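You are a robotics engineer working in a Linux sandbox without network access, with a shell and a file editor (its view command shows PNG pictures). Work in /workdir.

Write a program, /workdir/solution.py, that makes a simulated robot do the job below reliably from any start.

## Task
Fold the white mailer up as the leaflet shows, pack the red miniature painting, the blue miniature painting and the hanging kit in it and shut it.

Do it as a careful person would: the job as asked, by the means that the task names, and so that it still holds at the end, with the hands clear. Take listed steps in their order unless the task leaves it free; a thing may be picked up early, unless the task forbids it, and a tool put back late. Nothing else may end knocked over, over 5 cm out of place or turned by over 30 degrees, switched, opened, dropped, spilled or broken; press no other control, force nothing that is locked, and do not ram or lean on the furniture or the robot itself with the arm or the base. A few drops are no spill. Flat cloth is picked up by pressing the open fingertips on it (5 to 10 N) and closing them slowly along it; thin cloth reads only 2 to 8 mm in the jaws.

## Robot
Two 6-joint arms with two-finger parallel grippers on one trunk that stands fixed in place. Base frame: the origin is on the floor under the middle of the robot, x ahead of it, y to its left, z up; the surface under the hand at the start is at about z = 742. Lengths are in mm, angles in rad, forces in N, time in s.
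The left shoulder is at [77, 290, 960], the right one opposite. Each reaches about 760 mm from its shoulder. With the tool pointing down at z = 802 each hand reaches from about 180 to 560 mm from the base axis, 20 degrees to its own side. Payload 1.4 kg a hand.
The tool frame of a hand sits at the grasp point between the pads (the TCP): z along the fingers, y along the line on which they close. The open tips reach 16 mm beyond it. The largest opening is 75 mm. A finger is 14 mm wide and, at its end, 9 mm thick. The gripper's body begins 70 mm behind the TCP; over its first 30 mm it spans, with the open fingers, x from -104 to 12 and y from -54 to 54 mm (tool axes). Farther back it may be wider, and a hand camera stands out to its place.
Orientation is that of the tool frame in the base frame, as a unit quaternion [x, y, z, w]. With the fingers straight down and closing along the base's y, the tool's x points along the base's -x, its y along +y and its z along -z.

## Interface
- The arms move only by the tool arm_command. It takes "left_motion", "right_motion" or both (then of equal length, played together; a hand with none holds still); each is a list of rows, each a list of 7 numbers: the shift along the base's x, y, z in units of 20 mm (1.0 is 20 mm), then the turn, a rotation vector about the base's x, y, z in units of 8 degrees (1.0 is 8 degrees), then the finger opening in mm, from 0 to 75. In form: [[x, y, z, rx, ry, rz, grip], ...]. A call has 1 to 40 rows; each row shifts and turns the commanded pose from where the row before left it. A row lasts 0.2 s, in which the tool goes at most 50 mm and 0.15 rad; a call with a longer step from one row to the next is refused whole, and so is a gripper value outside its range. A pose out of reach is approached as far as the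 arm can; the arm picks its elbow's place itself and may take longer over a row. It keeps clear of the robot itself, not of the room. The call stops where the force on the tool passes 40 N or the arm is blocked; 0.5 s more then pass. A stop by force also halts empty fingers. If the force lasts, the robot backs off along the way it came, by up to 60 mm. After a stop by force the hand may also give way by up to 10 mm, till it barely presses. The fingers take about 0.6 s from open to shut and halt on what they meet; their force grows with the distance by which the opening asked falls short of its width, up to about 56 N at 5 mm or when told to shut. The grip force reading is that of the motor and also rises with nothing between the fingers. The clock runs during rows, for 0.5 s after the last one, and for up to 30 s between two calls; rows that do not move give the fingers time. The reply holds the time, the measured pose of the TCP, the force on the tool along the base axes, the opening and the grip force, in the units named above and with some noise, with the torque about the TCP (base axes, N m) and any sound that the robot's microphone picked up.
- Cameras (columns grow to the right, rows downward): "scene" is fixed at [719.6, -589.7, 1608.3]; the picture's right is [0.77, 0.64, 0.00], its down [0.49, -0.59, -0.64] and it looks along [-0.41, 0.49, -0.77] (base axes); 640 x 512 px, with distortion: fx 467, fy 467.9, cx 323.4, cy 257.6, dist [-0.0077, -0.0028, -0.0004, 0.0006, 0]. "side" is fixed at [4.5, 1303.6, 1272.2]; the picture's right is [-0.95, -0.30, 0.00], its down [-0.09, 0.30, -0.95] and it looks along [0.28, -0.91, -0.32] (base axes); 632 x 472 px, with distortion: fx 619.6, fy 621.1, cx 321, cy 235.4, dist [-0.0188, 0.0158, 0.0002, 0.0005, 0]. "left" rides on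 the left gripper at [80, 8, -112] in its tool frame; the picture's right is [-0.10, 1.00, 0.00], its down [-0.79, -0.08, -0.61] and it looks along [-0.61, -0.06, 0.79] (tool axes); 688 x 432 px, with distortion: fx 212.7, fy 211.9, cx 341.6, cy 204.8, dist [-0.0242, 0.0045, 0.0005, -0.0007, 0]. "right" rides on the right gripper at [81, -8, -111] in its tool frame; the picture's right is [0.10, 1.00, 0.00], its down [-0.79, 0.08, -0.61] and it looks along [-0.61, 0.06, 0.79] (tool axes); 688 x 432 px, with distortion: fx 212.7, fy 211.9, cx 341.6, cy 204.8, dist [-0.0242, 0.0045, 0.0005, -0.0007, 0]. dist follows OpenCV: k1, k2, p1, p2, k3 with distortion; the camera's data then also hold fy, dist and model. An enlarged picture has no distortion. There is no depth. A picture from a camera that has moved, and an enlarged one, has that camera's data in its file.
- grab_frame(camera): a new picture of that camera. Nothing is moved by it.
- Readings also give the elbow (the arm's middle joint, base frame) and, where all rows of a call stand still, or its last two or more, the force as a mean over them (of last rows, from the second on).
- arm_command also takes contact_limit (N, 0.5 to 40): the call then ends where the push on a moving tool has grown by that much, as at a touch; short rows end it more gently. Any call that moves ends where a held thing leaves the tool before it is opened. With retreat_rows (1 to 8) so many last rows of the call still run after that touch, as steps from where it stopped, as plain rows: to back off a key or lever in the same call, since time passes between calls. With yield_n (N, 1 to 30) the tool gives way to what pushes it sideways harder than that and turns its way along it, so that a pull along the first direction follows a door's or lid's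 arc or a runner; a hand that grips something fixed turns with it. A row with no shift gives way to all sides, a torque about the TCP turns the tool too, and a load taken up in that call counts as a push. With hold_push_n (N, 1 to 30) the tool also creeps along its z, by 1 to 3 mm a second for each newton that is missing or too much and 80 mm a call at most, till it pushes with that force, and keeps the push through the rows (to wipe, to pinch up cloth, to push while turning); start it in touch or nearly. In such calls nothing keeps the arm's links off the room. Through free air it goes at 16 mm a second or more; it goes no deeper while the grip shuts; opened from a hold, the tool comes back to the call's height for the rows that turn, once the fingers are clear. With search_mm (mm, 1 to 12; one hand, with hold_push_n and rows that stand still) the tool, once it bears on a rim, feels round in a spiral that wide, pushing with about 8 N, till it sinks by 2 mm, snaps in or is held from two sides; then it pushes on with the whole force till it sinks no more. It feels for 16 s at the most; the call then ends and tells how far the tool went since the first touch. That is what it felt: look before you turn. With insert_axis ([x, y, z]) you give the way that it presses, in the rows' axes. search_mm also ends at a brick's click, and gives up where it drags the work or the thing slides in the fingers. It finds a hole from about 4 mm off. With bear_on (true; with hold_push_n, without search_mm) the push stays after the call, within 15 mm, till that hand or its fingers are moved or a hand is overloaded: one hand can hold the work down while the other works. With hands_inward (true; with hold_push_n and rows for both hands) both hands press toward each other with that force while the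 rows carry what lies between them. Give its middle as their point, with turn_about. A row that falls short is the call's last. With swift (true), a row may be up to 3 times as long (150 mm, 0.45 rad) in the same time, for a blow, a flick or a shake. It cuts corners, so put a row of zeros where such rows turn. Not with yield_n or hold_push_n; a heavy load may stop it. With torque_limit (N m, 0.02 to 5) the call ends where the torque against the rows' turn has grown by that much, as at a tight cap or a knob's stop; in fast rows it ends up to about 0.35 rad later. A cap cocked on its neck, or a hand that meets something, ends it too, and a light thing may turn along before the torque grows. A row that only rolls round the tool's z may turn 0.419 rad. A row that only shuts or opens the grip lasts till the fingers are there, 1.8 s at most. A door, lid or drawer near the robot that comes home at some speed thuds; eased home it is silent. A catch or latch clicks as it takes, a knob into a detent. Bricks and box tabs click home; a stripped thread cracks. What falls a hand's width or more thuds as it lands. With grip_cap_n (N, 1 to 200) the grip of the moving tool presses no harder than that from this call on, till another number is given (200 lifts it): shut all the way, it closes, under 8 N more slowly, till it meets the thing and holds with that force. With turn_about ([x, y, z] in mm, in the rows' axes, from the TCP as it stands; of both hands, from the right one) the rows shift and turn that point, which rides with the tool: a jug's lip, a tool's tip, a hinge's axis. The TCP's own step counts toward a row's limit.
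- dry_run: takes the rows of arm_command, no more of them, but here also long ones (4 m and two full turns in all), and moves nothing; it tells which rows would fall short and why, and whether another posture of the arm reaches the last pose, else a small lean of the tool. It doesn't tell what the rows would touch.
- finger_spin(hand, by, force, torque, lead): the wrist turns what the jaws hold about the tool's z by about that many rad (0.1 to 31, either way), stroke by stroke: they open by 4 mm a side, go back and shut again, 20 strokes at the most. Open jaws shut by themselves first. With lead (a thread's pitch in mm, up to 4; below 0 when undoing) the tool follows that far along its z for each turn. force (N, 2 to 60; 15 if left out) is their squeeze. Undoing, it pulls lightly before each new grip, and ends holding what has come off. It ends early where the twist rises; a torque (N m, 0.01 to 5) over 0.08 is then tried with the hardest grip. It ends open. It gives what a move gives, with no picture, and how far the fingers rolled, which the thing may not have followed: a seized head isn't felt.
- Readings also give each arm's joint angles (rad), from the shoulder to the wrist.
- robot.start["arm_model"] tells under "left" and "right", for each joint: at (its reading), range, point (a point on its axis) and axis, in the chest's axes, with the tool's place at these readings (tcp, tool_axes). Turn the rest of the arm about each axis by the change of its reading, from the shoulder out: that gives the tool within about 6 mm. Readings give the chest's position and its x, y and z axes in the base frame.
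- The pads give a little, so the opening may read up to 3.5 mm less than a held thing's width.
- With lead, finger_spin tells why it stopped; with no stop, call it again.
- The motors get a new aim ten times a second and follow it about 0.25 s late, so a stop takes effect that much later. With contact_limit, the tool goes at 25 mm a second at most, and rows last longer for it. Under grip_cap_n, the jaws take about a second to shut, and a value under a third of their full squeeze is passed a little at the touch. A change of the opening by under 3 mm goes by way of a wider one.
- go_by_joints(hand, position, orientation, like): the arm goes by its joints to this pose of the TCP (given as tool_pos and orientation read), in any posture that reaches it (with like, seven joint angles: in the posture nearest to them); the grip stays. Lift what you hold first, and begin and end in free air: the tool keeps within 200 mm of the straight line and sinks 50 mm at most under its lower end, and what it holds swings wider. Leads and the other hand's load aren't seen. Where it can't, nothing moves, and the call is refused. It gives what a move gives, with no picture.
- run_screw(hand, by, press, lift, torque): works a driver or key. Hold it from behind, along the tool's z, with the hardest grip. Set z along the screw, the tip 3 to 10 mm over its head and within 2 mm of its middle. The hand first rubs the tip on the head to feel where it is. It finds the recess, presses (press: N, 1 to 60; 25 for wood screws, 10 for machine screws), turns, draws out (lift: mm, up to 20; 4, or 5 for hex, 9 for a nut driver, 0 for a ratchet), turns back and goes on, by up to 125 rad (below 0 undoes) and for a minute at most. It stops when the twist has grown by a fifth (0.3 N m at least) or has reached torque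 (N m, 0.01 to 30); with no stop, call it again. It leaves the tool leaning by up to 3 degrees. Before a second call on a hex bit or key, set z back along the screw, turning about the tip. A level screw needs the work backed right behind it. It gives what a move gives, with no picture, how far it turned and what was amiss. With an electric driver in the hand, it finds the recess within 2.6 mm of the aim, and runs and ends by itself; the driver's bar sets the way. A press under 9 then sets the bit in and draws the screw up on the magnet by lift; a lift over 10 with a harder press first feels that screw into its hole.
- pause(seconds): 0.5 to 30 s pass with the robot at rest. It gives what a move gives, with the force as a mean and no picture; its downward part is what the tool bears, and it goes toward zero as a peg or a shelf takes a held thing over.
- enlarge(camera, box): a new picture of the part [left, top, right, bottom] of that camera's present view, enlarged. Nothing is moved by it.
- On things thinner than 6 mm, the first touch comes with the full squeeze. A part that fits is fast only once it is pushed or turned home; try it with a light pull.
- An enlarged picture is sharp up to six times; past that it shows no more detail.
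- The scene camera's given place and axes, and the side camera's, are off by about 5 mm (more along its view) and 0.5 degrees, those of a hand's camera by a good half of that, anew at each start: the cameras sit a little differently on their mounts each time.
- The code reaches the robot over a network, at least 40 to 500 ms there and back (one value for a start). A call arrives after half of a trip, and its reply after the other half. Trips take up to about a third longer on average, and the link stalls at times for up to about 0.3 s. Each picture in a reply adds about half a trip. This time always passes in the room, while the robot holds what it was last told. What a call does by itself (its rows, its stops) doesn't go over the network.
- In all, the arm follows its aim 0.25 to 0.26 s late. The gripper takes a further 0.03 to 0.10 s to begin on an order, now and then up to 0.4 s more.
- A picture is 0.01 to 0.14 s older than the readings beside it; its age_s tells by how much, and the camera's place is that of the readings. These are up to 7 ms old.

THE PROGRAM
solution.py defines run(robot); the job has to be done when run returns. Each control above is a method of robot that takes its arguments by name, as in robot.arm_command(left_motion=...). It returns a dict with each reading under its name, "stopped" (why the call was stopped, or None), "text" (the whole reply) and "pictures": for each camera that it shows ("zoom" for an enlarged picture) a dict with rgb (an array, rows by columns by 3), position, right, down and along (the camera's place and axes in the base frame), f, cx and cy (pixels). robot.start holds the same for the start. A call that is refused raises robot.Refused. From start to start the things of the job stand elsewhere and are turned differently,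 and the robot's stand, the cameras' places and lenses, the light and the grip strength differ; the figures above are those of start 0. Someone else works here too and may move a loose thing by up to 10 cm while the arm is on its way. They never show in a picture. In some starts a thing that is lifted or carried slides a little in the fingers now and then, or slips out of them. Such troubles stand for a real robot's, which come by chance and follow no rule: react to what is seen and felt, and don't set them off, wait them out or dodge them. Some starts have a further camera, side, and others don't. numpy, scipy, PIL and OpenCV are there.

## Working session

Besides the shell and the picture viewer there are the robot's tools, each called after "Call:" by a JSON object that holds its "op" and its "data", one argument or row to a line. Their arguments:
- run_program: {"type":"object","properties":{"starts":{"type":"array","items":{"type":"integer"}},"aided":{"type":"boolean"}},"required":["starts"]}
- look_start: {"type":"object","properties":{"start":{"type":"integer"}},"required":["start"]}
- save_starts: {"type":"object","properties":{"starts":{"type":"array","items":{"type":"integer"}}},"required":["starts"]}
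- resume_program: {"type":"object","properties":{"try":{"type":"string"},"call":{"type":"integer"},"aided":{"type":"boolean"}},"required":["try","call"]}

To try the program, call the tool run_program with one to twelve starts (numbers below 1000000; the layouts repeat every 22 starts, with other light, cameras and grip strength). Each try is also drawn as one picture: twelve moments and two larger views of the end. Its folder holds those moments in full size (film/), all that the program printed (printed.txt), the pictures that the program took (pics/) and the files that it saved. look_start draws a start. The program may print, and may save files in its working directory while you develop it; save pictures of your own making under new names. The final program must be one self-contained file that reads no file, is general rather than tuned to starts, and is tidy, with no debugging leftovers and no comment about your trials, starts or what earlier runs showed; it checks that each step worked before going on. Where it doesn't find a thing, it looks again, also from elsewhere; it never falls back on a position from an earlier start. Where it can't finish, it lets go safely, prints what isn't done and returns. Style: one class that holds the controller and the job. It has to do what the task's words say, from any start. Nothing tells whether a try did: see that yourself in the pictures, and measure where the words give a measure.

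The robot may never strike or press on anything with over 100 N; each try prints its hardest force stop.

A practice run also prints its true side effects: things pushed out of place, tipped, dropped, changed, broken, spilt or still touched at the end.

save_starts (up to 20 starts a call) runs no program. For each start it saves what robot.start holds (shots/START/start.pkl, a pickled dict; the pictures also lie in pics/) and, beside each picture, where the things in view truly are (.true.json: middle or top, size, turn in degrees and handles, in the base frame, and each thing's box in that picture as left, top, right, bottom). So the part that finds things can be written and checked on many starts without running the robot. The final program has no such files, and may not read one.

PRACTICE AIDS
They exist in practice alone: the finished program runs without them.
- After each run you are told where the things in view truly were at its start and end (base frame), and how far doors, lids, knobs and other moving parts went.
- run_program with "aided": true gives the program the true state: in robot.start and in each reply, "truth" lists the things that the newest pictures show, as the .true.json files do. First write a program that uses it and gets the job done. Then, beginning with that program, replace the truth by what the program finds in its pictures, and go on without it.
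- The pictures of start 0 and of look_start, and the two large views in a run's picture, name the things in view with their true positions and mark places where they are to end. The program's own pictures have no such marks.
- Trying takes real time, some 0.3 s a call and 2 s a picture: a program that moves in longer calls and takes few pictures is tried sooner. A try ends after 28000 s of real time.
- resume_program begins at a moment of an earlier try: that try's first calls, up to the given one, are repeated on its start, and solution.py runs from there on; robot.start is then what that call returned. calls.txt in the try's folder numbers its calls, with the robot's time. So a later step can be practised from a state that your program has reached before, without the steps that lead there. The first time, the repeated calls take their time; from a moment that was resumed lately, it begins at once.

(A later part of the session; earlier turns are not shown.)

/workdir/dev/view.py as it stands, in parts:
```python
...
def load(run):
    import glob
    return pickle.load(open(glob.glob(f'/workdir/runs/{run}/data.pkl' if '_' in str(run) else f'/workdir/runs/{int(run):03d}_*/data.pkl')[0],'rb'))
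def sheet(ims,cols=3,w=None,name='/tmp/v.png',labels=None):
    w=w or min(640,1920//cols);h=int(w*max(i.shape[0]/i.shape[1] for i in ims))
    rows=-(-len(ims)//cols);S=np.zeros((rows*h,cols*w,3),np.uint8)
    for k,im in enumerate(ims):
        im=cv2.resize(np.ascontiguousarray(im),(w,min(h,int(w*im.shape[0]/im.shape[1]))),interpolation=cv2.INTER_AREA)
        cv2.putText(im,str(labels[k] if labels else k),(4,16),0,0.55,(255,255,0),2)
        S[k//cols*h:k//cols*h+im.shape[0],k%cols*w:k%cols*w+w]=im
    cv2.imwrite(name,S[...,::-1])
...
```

```bash
cd /workdir; python3 dev/lg.py 087 standard left_end n | grep -v -E '^#[0-9]+ (down|side 15|side 32|side 55|side 80|side 118|side 137|seating|back ear set|front ear set)|^== ' | cut -c1-130
```

```text
##### 087_start0
#61 grabbed  
#62 back ear over rbe=170 B=72  
#66 look  
#67 front ear over rfe=172 d[-2,1,1]  
#71 look  
#72 nudged B=91 rw=2  
#75 look  
#77 up ro=86 d[-3,0,0]  
#82 side 100 rbe=91 rt=100 ri=12 d[-3,0,0]  
#86 squeezed rt=91 ri=72  
#87 stroked rbe=94 rt=89 ri=74 rfe=94  
#88 squeezed rt=80 ri=87  
 !! 278 stopped in row 22 (right hand): the force on the tool passed its limit at 40 N (the readings are from after the stop); the
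#89 stroked rbe=92 rt=69 ri=107 rfe=92 d[-2,0,-1]  
 !! 282 None ['heard: click, click']
#90 squeezed rbe=90 rt=81 ri=99 rfe=90 tilt1 
 locked True
#92 seated  
#95 look d[16,15,-1]  
#96 grabbed  
#97 back ear over B=84 lbe=172 d[3,2,-1]  
#101 look d[3,2,-1]  
#102 front ear over lfe=172 d[2,1,-2]  
#106 look lfe=92 tilt1 
#108 up lo=90 lt=5 li=4 d[1,-3,0]  
#113 side 100 lt=91 lbe=96 li=12 d[1,-4,0]  
#117 squeezed lfe=94 lt=87 lbe=92 li=78 d[-1,-4,0]  
#118 stroked lt=75 li=95 d[-1,-4,0]  
#119 squeezed lfe=92 lt=70 li=104 d[-1,-4,0]  
 !! 361 None ['heard: click, click']
#120 stroked lfe=90 lt=80 lbe=90 li=101 d[0,-5,0]  
 locked True
#122 seated d[0,-5,1]  
#125 look d[0,-5,0]  
##### 087_start3
#54 grabbed F=87  
#55 back ear over B=74 rbe=172 d[-1,3,0] tilt1 
#59 look d[-1,3,0]  
#60 front ear over rfe=172 d[-10,11,2]  
#64 look d[-9,11,2]  
#65 nudged B=92  
#68 look  
#70 up ro=88 d[-2,0,0] tilt1 
#75 side 100 ro=80 rt=69 ri=9 d[-6,5,2]  
#79 squeezed B=90 rbe=140 ro=90 rt=96 ri=0 L=-6 d[-6,5,2]  
 !! 244 stopped in row 20 (right hand): the arm was blocked; the commanded pose is now the measured one []
#80 stroked L=-1 B=88 rbe=101 ro=88 rt=94 ri=4 d[-7,7,2]  
STALE {'rbe': (106.4, 101.1), 'rt': (89.4, 94.1)}
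#81 squeezed rfe=95 rbe=98 ro=90 rt=99 ri=8 d[-7,7,2]  
 locked False
 !! 252 stopped in row 19 (right hand): the arm was blocked; the commanded pose is now the measured one []
#83 seated rt=94 ri=6 d[-5,2,1]  
#86 look T=1 ro=51 rt=60 ri=2 d[-1,3,0]  
ABORT right_end
##### 087_start5
##### 087_start7
#57 grabbed F=87  
#58 back ear over rbe=172 B=68 tilt1 
#62 look  
#63 front ear over rfe=172 B=74 d[-8,8,3]  
#67 look d[-8,8,3]  
#68 nudged B=91  
#71 look  
#73 up ro=89  
#78 side 100 rfe=93 rt=99 ri=13 rbe=96  
#82 squeezed rfe=92 rt=92 ri=71 rbe=94 d[3,-1,0]  
#83 stroked rt=90 ri=73 d[2,-1,0]  
#84 squeezed rt=78 ri=91 d[2,-1,0]  
#85 stroked rt=70 ri=104 rbe=92 d[2,-1,0]  
#86 squeezed ri=107 d[2,-1,0]  
 !! 267 None ['heard: click, click']
#87 stroked rfe=90 rt=80 ri=100 rbe=90 d[2,-2,0]  
 locked True
#89 seated  
#92 look  
#93 grabbed  
#94 back ear over B=85 lbe=172 d[3,3,0]  
#98 look d[3,3,0]  
#99 front ear over lfe=172  
#103 look lfe=93  
#105 up lo=88 d[3,3,0] tilt1 
#110 side 100 lt=95 lbe=95 d[3,2,1]  
#114 squeezed lfe=94 lt=87 li=77 lbe=93 d[-1,3,1]  
#115 stroked li=79 d[-1,3,1]  
#116 squeezed lt=77 li=92 d[-1,3,1]  
#117 stroked lfe=92 lt=70 li=104 d[-1,2,1]  
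#118 squeezed lfe=90 li=110 lbe=90 d[-1,3,1]  
 !! 353 None ['heard: click, click']
#119 stroked lt=80 li=101 d[-1,2,2]  
 locked True
#121 seated d[-1,3,1]  
#124 look d[-1,3,1]  
##### 087_start8
#57 grabbed  
#58 back ear over rbe=172 B=67 tilt1 
#62 look  
#63 front ear over rfe=172 B=75 d[-3,3,2]  
#67 look d[-2,2,1]  
#68 nudged B=91  
#71 look  
#73 up rt=5 ri=4 ro=87 d[-2,1,0]  
#78 side 100 rt=99 ri=13 rbe=95 d[-2,1,0]  
#82 squeezed rt=90 ri=73 rfe=92 rbe=93 d[-2,1,0]  
#83 stroked rt=87 ri=78 rfe=94 d[-2,1,0]  
#84 squeezed rt=81 ri=86  
#85 stroked rt=70 ri=104 rfe=92  
#86 squeezed ri=110 rfe=90 rbe=90  
 !! 269 None ['heard: click, click']
#87 stroked rt=80 ri=100  
 locked True
#89 seated  
#92 look  
#93 grabbed  
#94 back ear over B=84 lbe=172 d[5,7,-2]  
#98 look d[4,6,-1]  
#99 front ear over lfe=172 d[6,7,-2]  
#103 look lfe=96 d[5,7,-2] tilt1 
#105 up lo=90 li=4 d[0,2,0] tilt1 
#110 side 100 lt=94 lbe=96  
#114 squeezed lfe=93 lt=94 li=69 lbe=92  
#115 stroked lt=91 li=72  
#116 squeezed lt=83 li=82  
 !! 349 stopped in row 25 (left hand): the force on the tool passed its limit at 40 N (the readings are from after the stop); the 
#117 stroked lt=69 li=106  
 !! 353 None ['heard: click, click']
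#118 squeezed lfe=90 lt=81 li=100 lbe=90  
 locked True
#120 seated  
#123 look d[-22,18,2]  
##### 087_start9
#62 grabbed F=87  
#63 back ear over rbe=172 B=70 d[-1,2,0] tilt1 
#67 look d[-1,2,0]  
#68 front ear over rfe=172 B=74 d[-4,3,3]  
#72 look d[-3,2,2]  
#73 nudged B=90  
#76 look  
#78 up ro=87 d[-2,2,0]  
#83 side 100 rt=99 rbe=96  
#87 squeezed rt=92 ri=70  
#88 stroked rfe=93 rt=88 ri=76 rbe=94  
#89 squeezed rt=80 ri=87  
#90 stroked rt=70 ri=104 rbe=92 B=88  
#91 squeezed rfe=90 ri=110 rbe=90 tilt1 
 !! 283 None ['heard: click, click']
#92 stroked rt=80 ri=101  
 locked True
#94 seated  
#97 look  
#98 grabbed d[2,-1,0]  
#99 back ear over lbe=172 B=84 d[7,3,-1]  
#103 look lbe=100 d[7,3,-1]  
#104 front ear over lfe=172 F=89 d[2,1,-1]  
#108 look lfe=94  
#110 up lt=9 lo=83 d[8,-1,-1]  
#115 side 100 lt=94 lbe=96 d[8,-1,-1]  
#119 squeezed li=78 lt=87 lfe=93 d[5,-3,0]  
#120 stroked li=84 lt=82 lbe=92 d[5,-3,0]  
#121 squeezed li=103 lt=71 d[5,-4,0]  
 !! 362 None ['heard: click, click']
#122 stroked li=100 lt=80 lfe=90 lbe=90 d[5,-5,1]  
 locked True
#124 seated d[5,-5,1]  
#127 look d[5,-4,0]  
##### 087_start11
##### 087_start13
#57 grabbed F=87 B=83 d[0,2,1]  
#58 back ear over rbe=171 B=76 d[-1,2,1]  
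#62 look d[-1,2,1]  
#63 front ear over rfe=-20 d[-29,26,7]  
#67 look d[-22,22,4]  
#68 nudged B=92  
#71 look d[1,-2,0]  
#73 up ro=84 rt=9 rfe=-51 ri=7 d[2,3,1] tilt3 
#78 side 100 ri=15 rbe=94 lo=0  
#82 squeezed rt=91 rfe=-69 ri=73  
#83 stroked rt=87 ri=78 rbe=94  
#84 squeezed rt=74 ri=98  
 !! 262 None ['heard: click, click']
#85 stroked rt=80 ri=100 rbe=90  
 locked True
#87 seated d[-2,1,0]  
#90 look  
#91 grabbed d[0,-3,0]  
#92 back ear over B=85 lbe=172 d[3,3,-1]  
#96 look d[3,2,-1]  
#97 front ear over rfe=-69 F=90 lfe=-19 d[29,27,-7] tilt4 
#101 look d[17,19,-3] tilt4 
#103 up lfe=-54 lo=85 lt=8 d[-5,-2,0] tilt4 
#108 side 100 lt=94 lbe=97 d[2,-3,0]  
STALE {'li': (60.8, 66.2)}
#112 squeezed lfe=-72 lt=88 li=75 lbe=93 d[0,-4,0]  
#113 stroked lo=91 lt=86 li=79 d[0,-4,0]  
#114 squeezed lt=74 li=97 d[0,-4,0] tilt1 
 !! 342 None ['heard: click, click']
#115 stroked lt=80 li=100 lbe=90 d[0,-5,1]  
 locked True
#117 seated d[0,-4,1]  
#120 look d[-1,-3,0]  
```

```bash
cd /workdir; python3 dev/lg.py 087 left_end '' n | grep -v -E '^#[0-9]+ (above|laid|packed) *$|^== |spotted' | cut -c1-130
```

```text
##### 087_start0
#135 look  
#142 look  
#149 look  
#150 wing creased rw=22  
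#151 wing swept rw=141 L=-4  
#152 wing over rw=172 L=0  
#153 wing set rw=101 d[-2,0,0]  
#156 look d[-2,0,0]  
#157 wing creased L=-2 lw=23 d[2,-2,0]  
#158 wing swept L=-4 lw=147 d[3,-2,0]  
#159 wing over L=0 T=-2 lw=172 d[3,-2,0]  
#160 wing set lw=90 d[3,-2,0]  
#161 flap over T=91 L=-11 d[4,-1,-1]  
#162 flap over lt=91 d[4,-1,-1]  
#163 flap set T=53 d[4,-1,-1]  
#166 look L=-1 d[4,-1,-1]  
#167 backed  
#168 lid -6  
#169 lid 1 T=62 L=6  
#170 lid 6 L=10 T=75  
#171 lid 6 T=88  
#172 lid 3 L=7 T=102  
#173 lid 5 L=4 T=114 tilt2 
#174 lid 22 L=25  
#175 lid 38 L=38  
 !! 532 stopped in row 2 (left hand): the held thing left the tool; the commanded pose is now the measured one []
 !! 533 stopped in row 2 (left hand): the held thing left the tool; the commanded pose is now the measured one []
#176 lid 52 B=86 L=57 d[1,8,-2]  
#177 lid 64 L=70 T=108 d[-1,10,-4]  
#178 lid 69 L=86 T=92 d[-6,-6,-3]  
#179 lid 79 L=92 T=87 d[-6,-6,-3]  
#180 lid 91 L=96 T=84 d[-6,-7,-3]  
#181 shut d[-6,-6,-3]  
#184 look d[-6,-6,-3]  
##### 087_start3
##### 087_start5
##### 087_start7
#129 above T=0  
#134 look  
#141 look  
#148 look  
#149 wing creased B=87 L=-2 rw=22 d[2,2,1]  
#150 wing swept rw=144 L=-4 d[2,2,1]  
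#151 wing over rw=172 L=0 d[2,2,1]  
#152 wing set rw=101 d[2,2,1]  
#155 look d[2,2,1]  
#156 wing creased lw=22 tilt1 
#157 wing swept lw=147 L=-4  
#158 wing over rt=92 L=1 lw=172  
#159 wing set B=85 lt=93 lw=101  
#160 flap over L=-5 T=86  
#161 flap over  
#162 flap set L=1 T=50  
#165 look  
#166 backed  
#167 lid -6  
#168 lid 1 L=8 T=62  
#169 lid 6 L=11 T=74  
#170 lid 6 T=86  
#171 lid 3 L=6 T=107  
#172 lid 5 T=114 tilt2 
#173 lid 22 L=25  
#174 lid 38 L=41 tilt1 
 !! 526 stopped in row 2 (left hand): the held thing left the tool; the commanded pose is now the measured one []
#175 lid 52 L=56 d[4,4,-1] tilt1 
#176 lid 64 L=65 d[3,6,-2]  
#177 lid 69 B=87 L=83 T=94 d[-3,-6,1]  
#178 lid 79 L=91 T=88 d[-4,-8,1]  
#179 lid 91 L=95 T=84 d[-5,-9,1]  
#180 shut d[-4,-8,2]  
#183 look d[-4,-8,2]  
##### 087_start8
#128 above B=86 T=0  
#130 packed d[-1,2,-1]  
#133 look d[-1,2,-1]  
#137 packed L=-2  
#140 look  
#148 look  
#149 wing creased rw=22 d[-3,0,0]  
#150 wing swept rw=141 L=-4 d[-3,0,0]  
#151 wing over rw=172 L=0 d[-3,-1,0]  
#152 wing set rw=91 d[-3,0,0]  
#155 look d[-2,0,0]  
#156 wing creased L=-2 lw=22  
#157 wing swept L=-4 lw=147  
#158 wing over L=0 lw=172  
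#159 wing set lw=90  
#160 flap over T=90 L=-10  
#161 flap over  
#162 flap set L=-1 T=53  
#165 look  
#166 backed  
#167 lid -6  
#168 lid 1 T=64 L=7  
#169 lid 6 L=11 T=77  
#170 lid 6 T=92  
#171 lid 3 L=5 T=110  
#172 lid 5 L=1 T=129 tilt1 
#173 lid 22 rt=92 B=90 L=12 lt=93 T=135  
#174 lid 38 L=20 T=139  
#175 lid 52 L=28 T=141  
#176 lid 64 L=34 T=144  
#177 lid 69 L=25 T=125 d[14,-32,10]  
#178 lid 79 L=18 T=104 d[13,-35,9]  
#179 lid 91 L=26 d[13,-35,8] tilt9 
#180 shut L=8 T=86 d[6,-58,5]  
#183 look T=78 d[-198,17,80] tilt23 
##### 087_start9
#137 look  
#144 look  
#149 packed L=-2  
#152 look  
#153 wing creased rw=22 d[-6,-3,1]  
#154 wing swept rw=138 L=-7 d[-6,-3,1]  
#155 wing over rw=172 L=-1 d[-6,-3,1]  
#156 wing set rw=102 d[-6,-3,1]  
#159 look d[-6,-3,1]  
#160 wing creased lw=22 d[3,1,0]  
#161 wing swept lw=137 L=-3 d[3,1,0]  
#162 wing over L=0 lw=172 d[3,1,0]  
#163 wing set lw=102 d[3,1,0]  
#164 flap over T=90 L=-10 d[4,1,0]  
#165 flap over d[4,2,0]  
#166 flap set T=53 d[4,2,0]  
#169 look L=-1 d[4,2,0]  
#170 backed  
#171 lid -6 L=1  
#172 lid 1 L=8 T=63  
#173 lid 6 B=86 L=10 T=77  
#174 lid 6 T=89  
#175 lid 3 L=6 T=107  
#176 lid 5 T=114 tilt4 
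#177 lid 22 L=25  
#178 lid 38 L=44 d[1,2,0] tilt1 
#179 lid 52 L=56 d[1,2,0] tilt4 
#180 lid 64 L=67 d[-2,6,-2] tilt1 
#181 lid 69 B=90 L=78 T=98 d[-3,0,-1]  
#182 lid 79 L=87 T=92 d[-4,-2,-1]  
#183 lid 91 L=92 T=87 d[-5,-4,-1]  
#184 shut d[-4,-4,-1]  
#187 look d[-4,-4,-1]  
##### 087_start11
##### 087_start13
#125 above T=0  
#126 laid L=-3  
#127 packed L=-1  
#130 look  
#134 packed d[-1,2,-1]  
#137 look d[-1,2,-1]  
#144 look  
#145 wing creased rw=22 d[-5,2,1]  
#146 wing swept rw=138 L=-3 d[-6,3,1]  
#147 wing over rw=172 L=0 d[-5,2,1]  
#148 wing set rw=102 d[-6,3,1]  
#151 look d[-5,3,1]  
#152 wing creased lw=22  
#153 wing swept lw=148 L=-3  
#154 wing over L=0 lw=172  
#155 wing set rt=93 lw=86  
#156 flap over T=91 L=-11  
#157 flap over  
#158 flap set L=-1 T=53  
#161 look rfe=-64  
#162 backed  
#163 lid -6 d[0,-2,0]  
#164 lid 1 T=64 L=7 d[0,-2,0]  
#165 lid 6 L=12 T=78 d[0,-2,0]  
#166 lid 6 L=9 T=96 d[0,-2,0]  
#167 lid 3 L=4 T=114 d[0,-2,0]  
#168 lid 5 L=7 tilt3 
 !! 507 stopped in row 6 (left hand): the held thing left the tool; the commanded pose is now the measured one []
#169 lid 22 L=33 lt=93 d[3,-1,-1]  
#170 lid 38 L=46 lw=88 d[3,0,-1] tilt4 
#171 lid 52 L=58 d[3,0,-1] tilt6 
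 !! 514 stopped in row 2 (left hand): the held thing left the tool; the commanded pose is now the measured one []
#172 lid 64 L=63 d[7,7,-2] tilt1 
#173 lid 69 F=86 L=87 T=90 d[-3,-7,-1]  
#174 lid 79 L=95 T=84 d[-4,-8,-1]  
#175 lid 91 L=98 T=81 d[-5,-9,0]  
#176 shut d[-3,-8,0]  
#179 look d[-3,-8,0]  
```

```bash
cd /workdir; python3 dev/lg.py 087_start8 creased '' l B,L,T,lw,rw | cut -c1-150; python3 dev/lg.py 087_start7 creased '' l B,L,T,lw,rw | sed -n 7,14p| cut -c1-150; python3 dev/lg.py 087_start0 'right rolled' right_end l rt,ri | cut -c1-150; python3 dev/lg.py 087_start3 'right rolled' right_end l rt,ri | cut -c1-150; cd dev; python3 view.py 087_start8 172,173,174,176 2 640
```

```text
##### 087_start8
#166 backed rw=91 B=85 L=-1 T=53 lw=91   l:[0.5 95.5 236.8] l48 p-3 F[-0.8 -3. -0.7] w74.9
#167 lid -6 rw=91 B=85 L=0 T=53 lw=91   l:[-0.5 81.7 221.6] l48 p-3 F[3.1 9.6 2.2] w74.9
#168 lid 1 rw=91 B=85 T=64 lw=91 L=7   l:[-0.2 59.6 208.2] l48 p-3 F[1.6 3.8 2. ] w74.9
#169 lid 6 rw=91 B=86 L=11 T=77 lw=91   l:[-1.5 43.2 194.4] l48 p-3 F[0.3 4.3 2.3] w74.9
#170 lid 6 rw=91 B=86 L=10 T=92 lw=91   l:[-2.7 42.5 181.9] l45 p-3 F[-3.5 -7.1 1.5] w75.0
#171 lid 3 rw=91 B=86 L=5 T=110 lw=91   l:[-4.5 48.4 170. ] l44 p-2 F[-1.5 -4.4 2.5] w75.0
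#172 lid 5 rw=91 B=86 L=1 T=129 lw=91 tilt1  l:[-5.1 44.5 154.2] l44 p-1 F[0.8 3.2 3. ] w50.9
#173 lid 22 rw=91 B=90 L=12 T=135 lw=91   l:[-5. 16.7 143.4] l44 p8 F[-0.3 2.3 4.1] w41.4
#174 lid 38 rw=91 B=91 L=20 T=139 lw=91   l:[-4.8 8.4 131. ] l46 p15 F[1. 2.1 3.2] w41.4
#175 lid 52 rw=91 B=91 L=28 T=141 lw=91   l:[-4.6 2.6 121.9] l48 p20 F[1.6 2.3 3.3] w41.4
#176 lid 64 rw=91 B=91 L=34 T=144 lw=91   l:[-4. 0.2 113.3] l49 p24 F[-0.4 -0.1 7.5] w39.7
#177 lid 69 rw=91 B=91 L=25 T=125 lw=91 d[14,-32,10]   l:[9.4 -29.8 104.6] l36 p22 F[-1.7 1.3 3.5] w60.2
#178 lid 79 rw=91 B=91 L=18 T=104 lw=91 d[13,-35,9]   l:[6.3 -34.1 103.3] l36 p12 F[-0.1 0.4 7.8] w74.8
#179 lid 91 rw=91 B=91 L=26 T=104 lw=91 d[13,-35,8] tilt9  l:[2.9 -24.8 99.1] l35 p12 F[-1.1 -1.4 18.8] w74.8
#180 shut rw=91 B=91 L=8 T=86 lw=91 d[6,-58,5]   l:[-1.4 -52. 136.3] l34 p5 F[-0.4 -0.7 -0.7] w74.8
#183 look rw=91 B=91 L=7 T=78 lw=91 d[-198,17,80] tilt23 
== shut call 543 t=1101.5
#171 lid 3 B=86 rw=101 L=6 T=107 lw=101   l:[-5.1 47. 172.2] l44 p-3 F[-1.5 -3.8 2.1] w74.7
#172 lid 5 B=86 rw=101 L=6 T=114 lw=101 tilt2  l:[-4.5 41.3 167.5] l45 p-1 F[1.1 3.1 7. ] w50.8
#173 lid 22 B=86 rw=101 L=25 T=114 lw=101   l:[-2.2 8.2 153.2] l46 p7 F[-3.2 -4.7 7.2] w42.4
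#174 lid 38 B=86 rw=101 L=41 T=114 lw=101 tilt1  l:[-1.7 -4.2 136. ] l47 p13 F[0.9 1.2 7.1] w42.4
 !! 526 stopped in row 2 (left hand): the held thing left the tool; the commanded pose is now the measured one []
#175 lid 52 B=86 rw=101 L=56 T=114 lw=101 d[4,4,-1] tilt1  l:[-0.4 -12.5 116.8] l48 p17 F[-0.6 -3.6 5.8] w41.4
#176 lid 64 B=86 rw=101 L=65 T=114 lw=101 d[3,6,-2]   l:[-2. -17. 104.4] l48 p20 F[0.6 -2.5 4.3] w41.1
#177 lid 69 B=87 rw=101 L=83 T=94 lw=101 d[-3,-6,1]   l:[-5.9 -46.4 82.8] l31 p18 F[0.8 1.1 0.9] w59.9
##### 087_start0
#86 squeezed rt=91 ri=72   l:[-54.3 -60.6 47.7] l41 p2 F[0.1 -0.1 7.1] w2.4
#87 stroked rt=89 ri=74   l:[-54.3 -60.6 47.7] l41 p2 F[-0.7 -0.7 7.8] w2.4
#88 squeezed rt=80 ri=87   l:[-54.2 -60.6 47.8] l42 p2 F[-0.4 0. 7.2] w2.4
 !! 278 stopped in row 22 (right hand): the force on the tool passed its limit at 40 N (the readings are from after the stop); the commanded pose is n
#89 stroked rt=69 ri=107 d[-2,0,-1]   l:[-52.9 -60.3 49.3] l42 p2 F[-0.4 1.2 0.8] w2.4
 !! 282 None ['heard: click, click']
#90 squeezed rt=81 ri=99 tilt1  l:[-52.1 -60.2 49.9] l42 p2 F[-0.7 -0.1 -0.7] w2.4
 locked True
#91 seating rt=88 ri=92   l:[-53.5 -59.8 49. ] l42 p2 F[-0.5 0. 0.5] w2.4
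#92 seated rt=88 ri=92   l:[-53.4 -60. 49. ] l42 p2 F[-1. -0.5 1.4] w2.4
#95 look rt=88 ri=92 d[16,15,-1]  
== right_end call 296 t=542.0
##### 087_start3
#79 squeezed rt=96 ri=0 d[-6,5,2]   l:[-56.1 -57.4 49.4] l41 p3 F[-0.7 -0.1 8.7] w2.7
 !! 244 stopped in row 20 (right hand): the arm was blocked; the commanded pose is now the measured one []
#80 stroked rt=94 ri=4 d[-7,7,2]   l:[-55. -55.4 50.7] l41 p4 F[0.2 0.2 -0.4] w2.7
STALE {'rbe': (106.4, 101.1), 'rt': (89.4, 94.1)}
#81 squeezed rt=99 ri=8 d[-7,7,2]   l:[-55.4 -54.8 50.4] l41 p4 F[0.1 0.4 -0.6] w2.7
 locked False
 !! 252 stopped in row 19 (right hand): the arm was blocked; the commanded pose is now the measured one []
#82 seating rt=101 ri=10 d[-5,2,1]   l:[-54.1 -58.3 50.3] l41 p3 F[-1. -1.1 -1.2] w2.7
#83 seated rt=94 ri=6 d[-5,2,1]   l:[-54.2 -58.3 50.3] l41 p3 F[0. 0. -0.2] w2.7
#86 look rt=60 ri=2 d[-1,3,0]  
== right_end call 262 t=535.2
```

View /tmp/v.png

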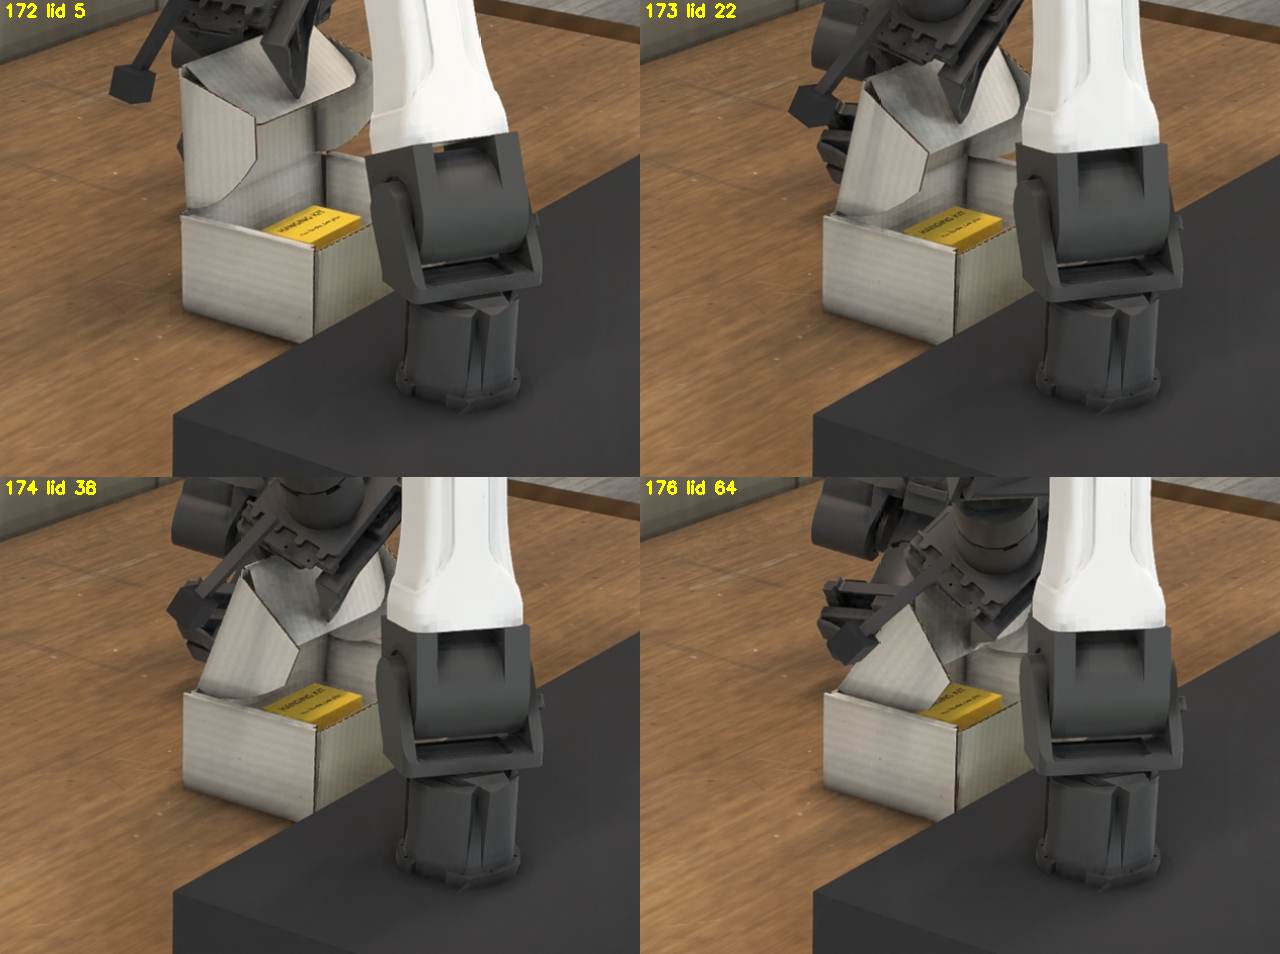

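```bash
cd /workdir/dev; python3 - <<'E'
from view import *
D=load('087_start9');P=D['pics']
print([(i,p['tag']) for i,p in enumerate(P) if p['tag'].startswith('L') and p['camera']=='left'])
I=[39,40,52,53,73,74,166,167]
I=[i for t in ('L2 ','L4 ','L9 ','L18 ') for i,p in enumerate(P) if p['tag'].startswith(t) and p['camera']!='scene']
sheet([P[i]['rgb'] for i in I],2,688,labels=[f"{i} {P[i]['tag']} {P[i]['camera']}" for i in I])
E
```

```text
[(19, 'L1 look'), (40, 'L2 look'), (43, 'L3 look'), (53, 'L4 look'), (56, 'L5 look'), (59, 'L6 look'), (65, 'L7 hold'), (70, 'L8 hold'), (74, 'L9 hold'), (95, 'L10 look'), (101, 'L11 look'), (106, 'L12 look'), (125, 'L13 look'), (135, 'L14 look'), (142, 'L15 look'), (150, 'L16 look'), (157, 'L17 look'), (167, 'L18 look'), (185, 'L19 look')]
```

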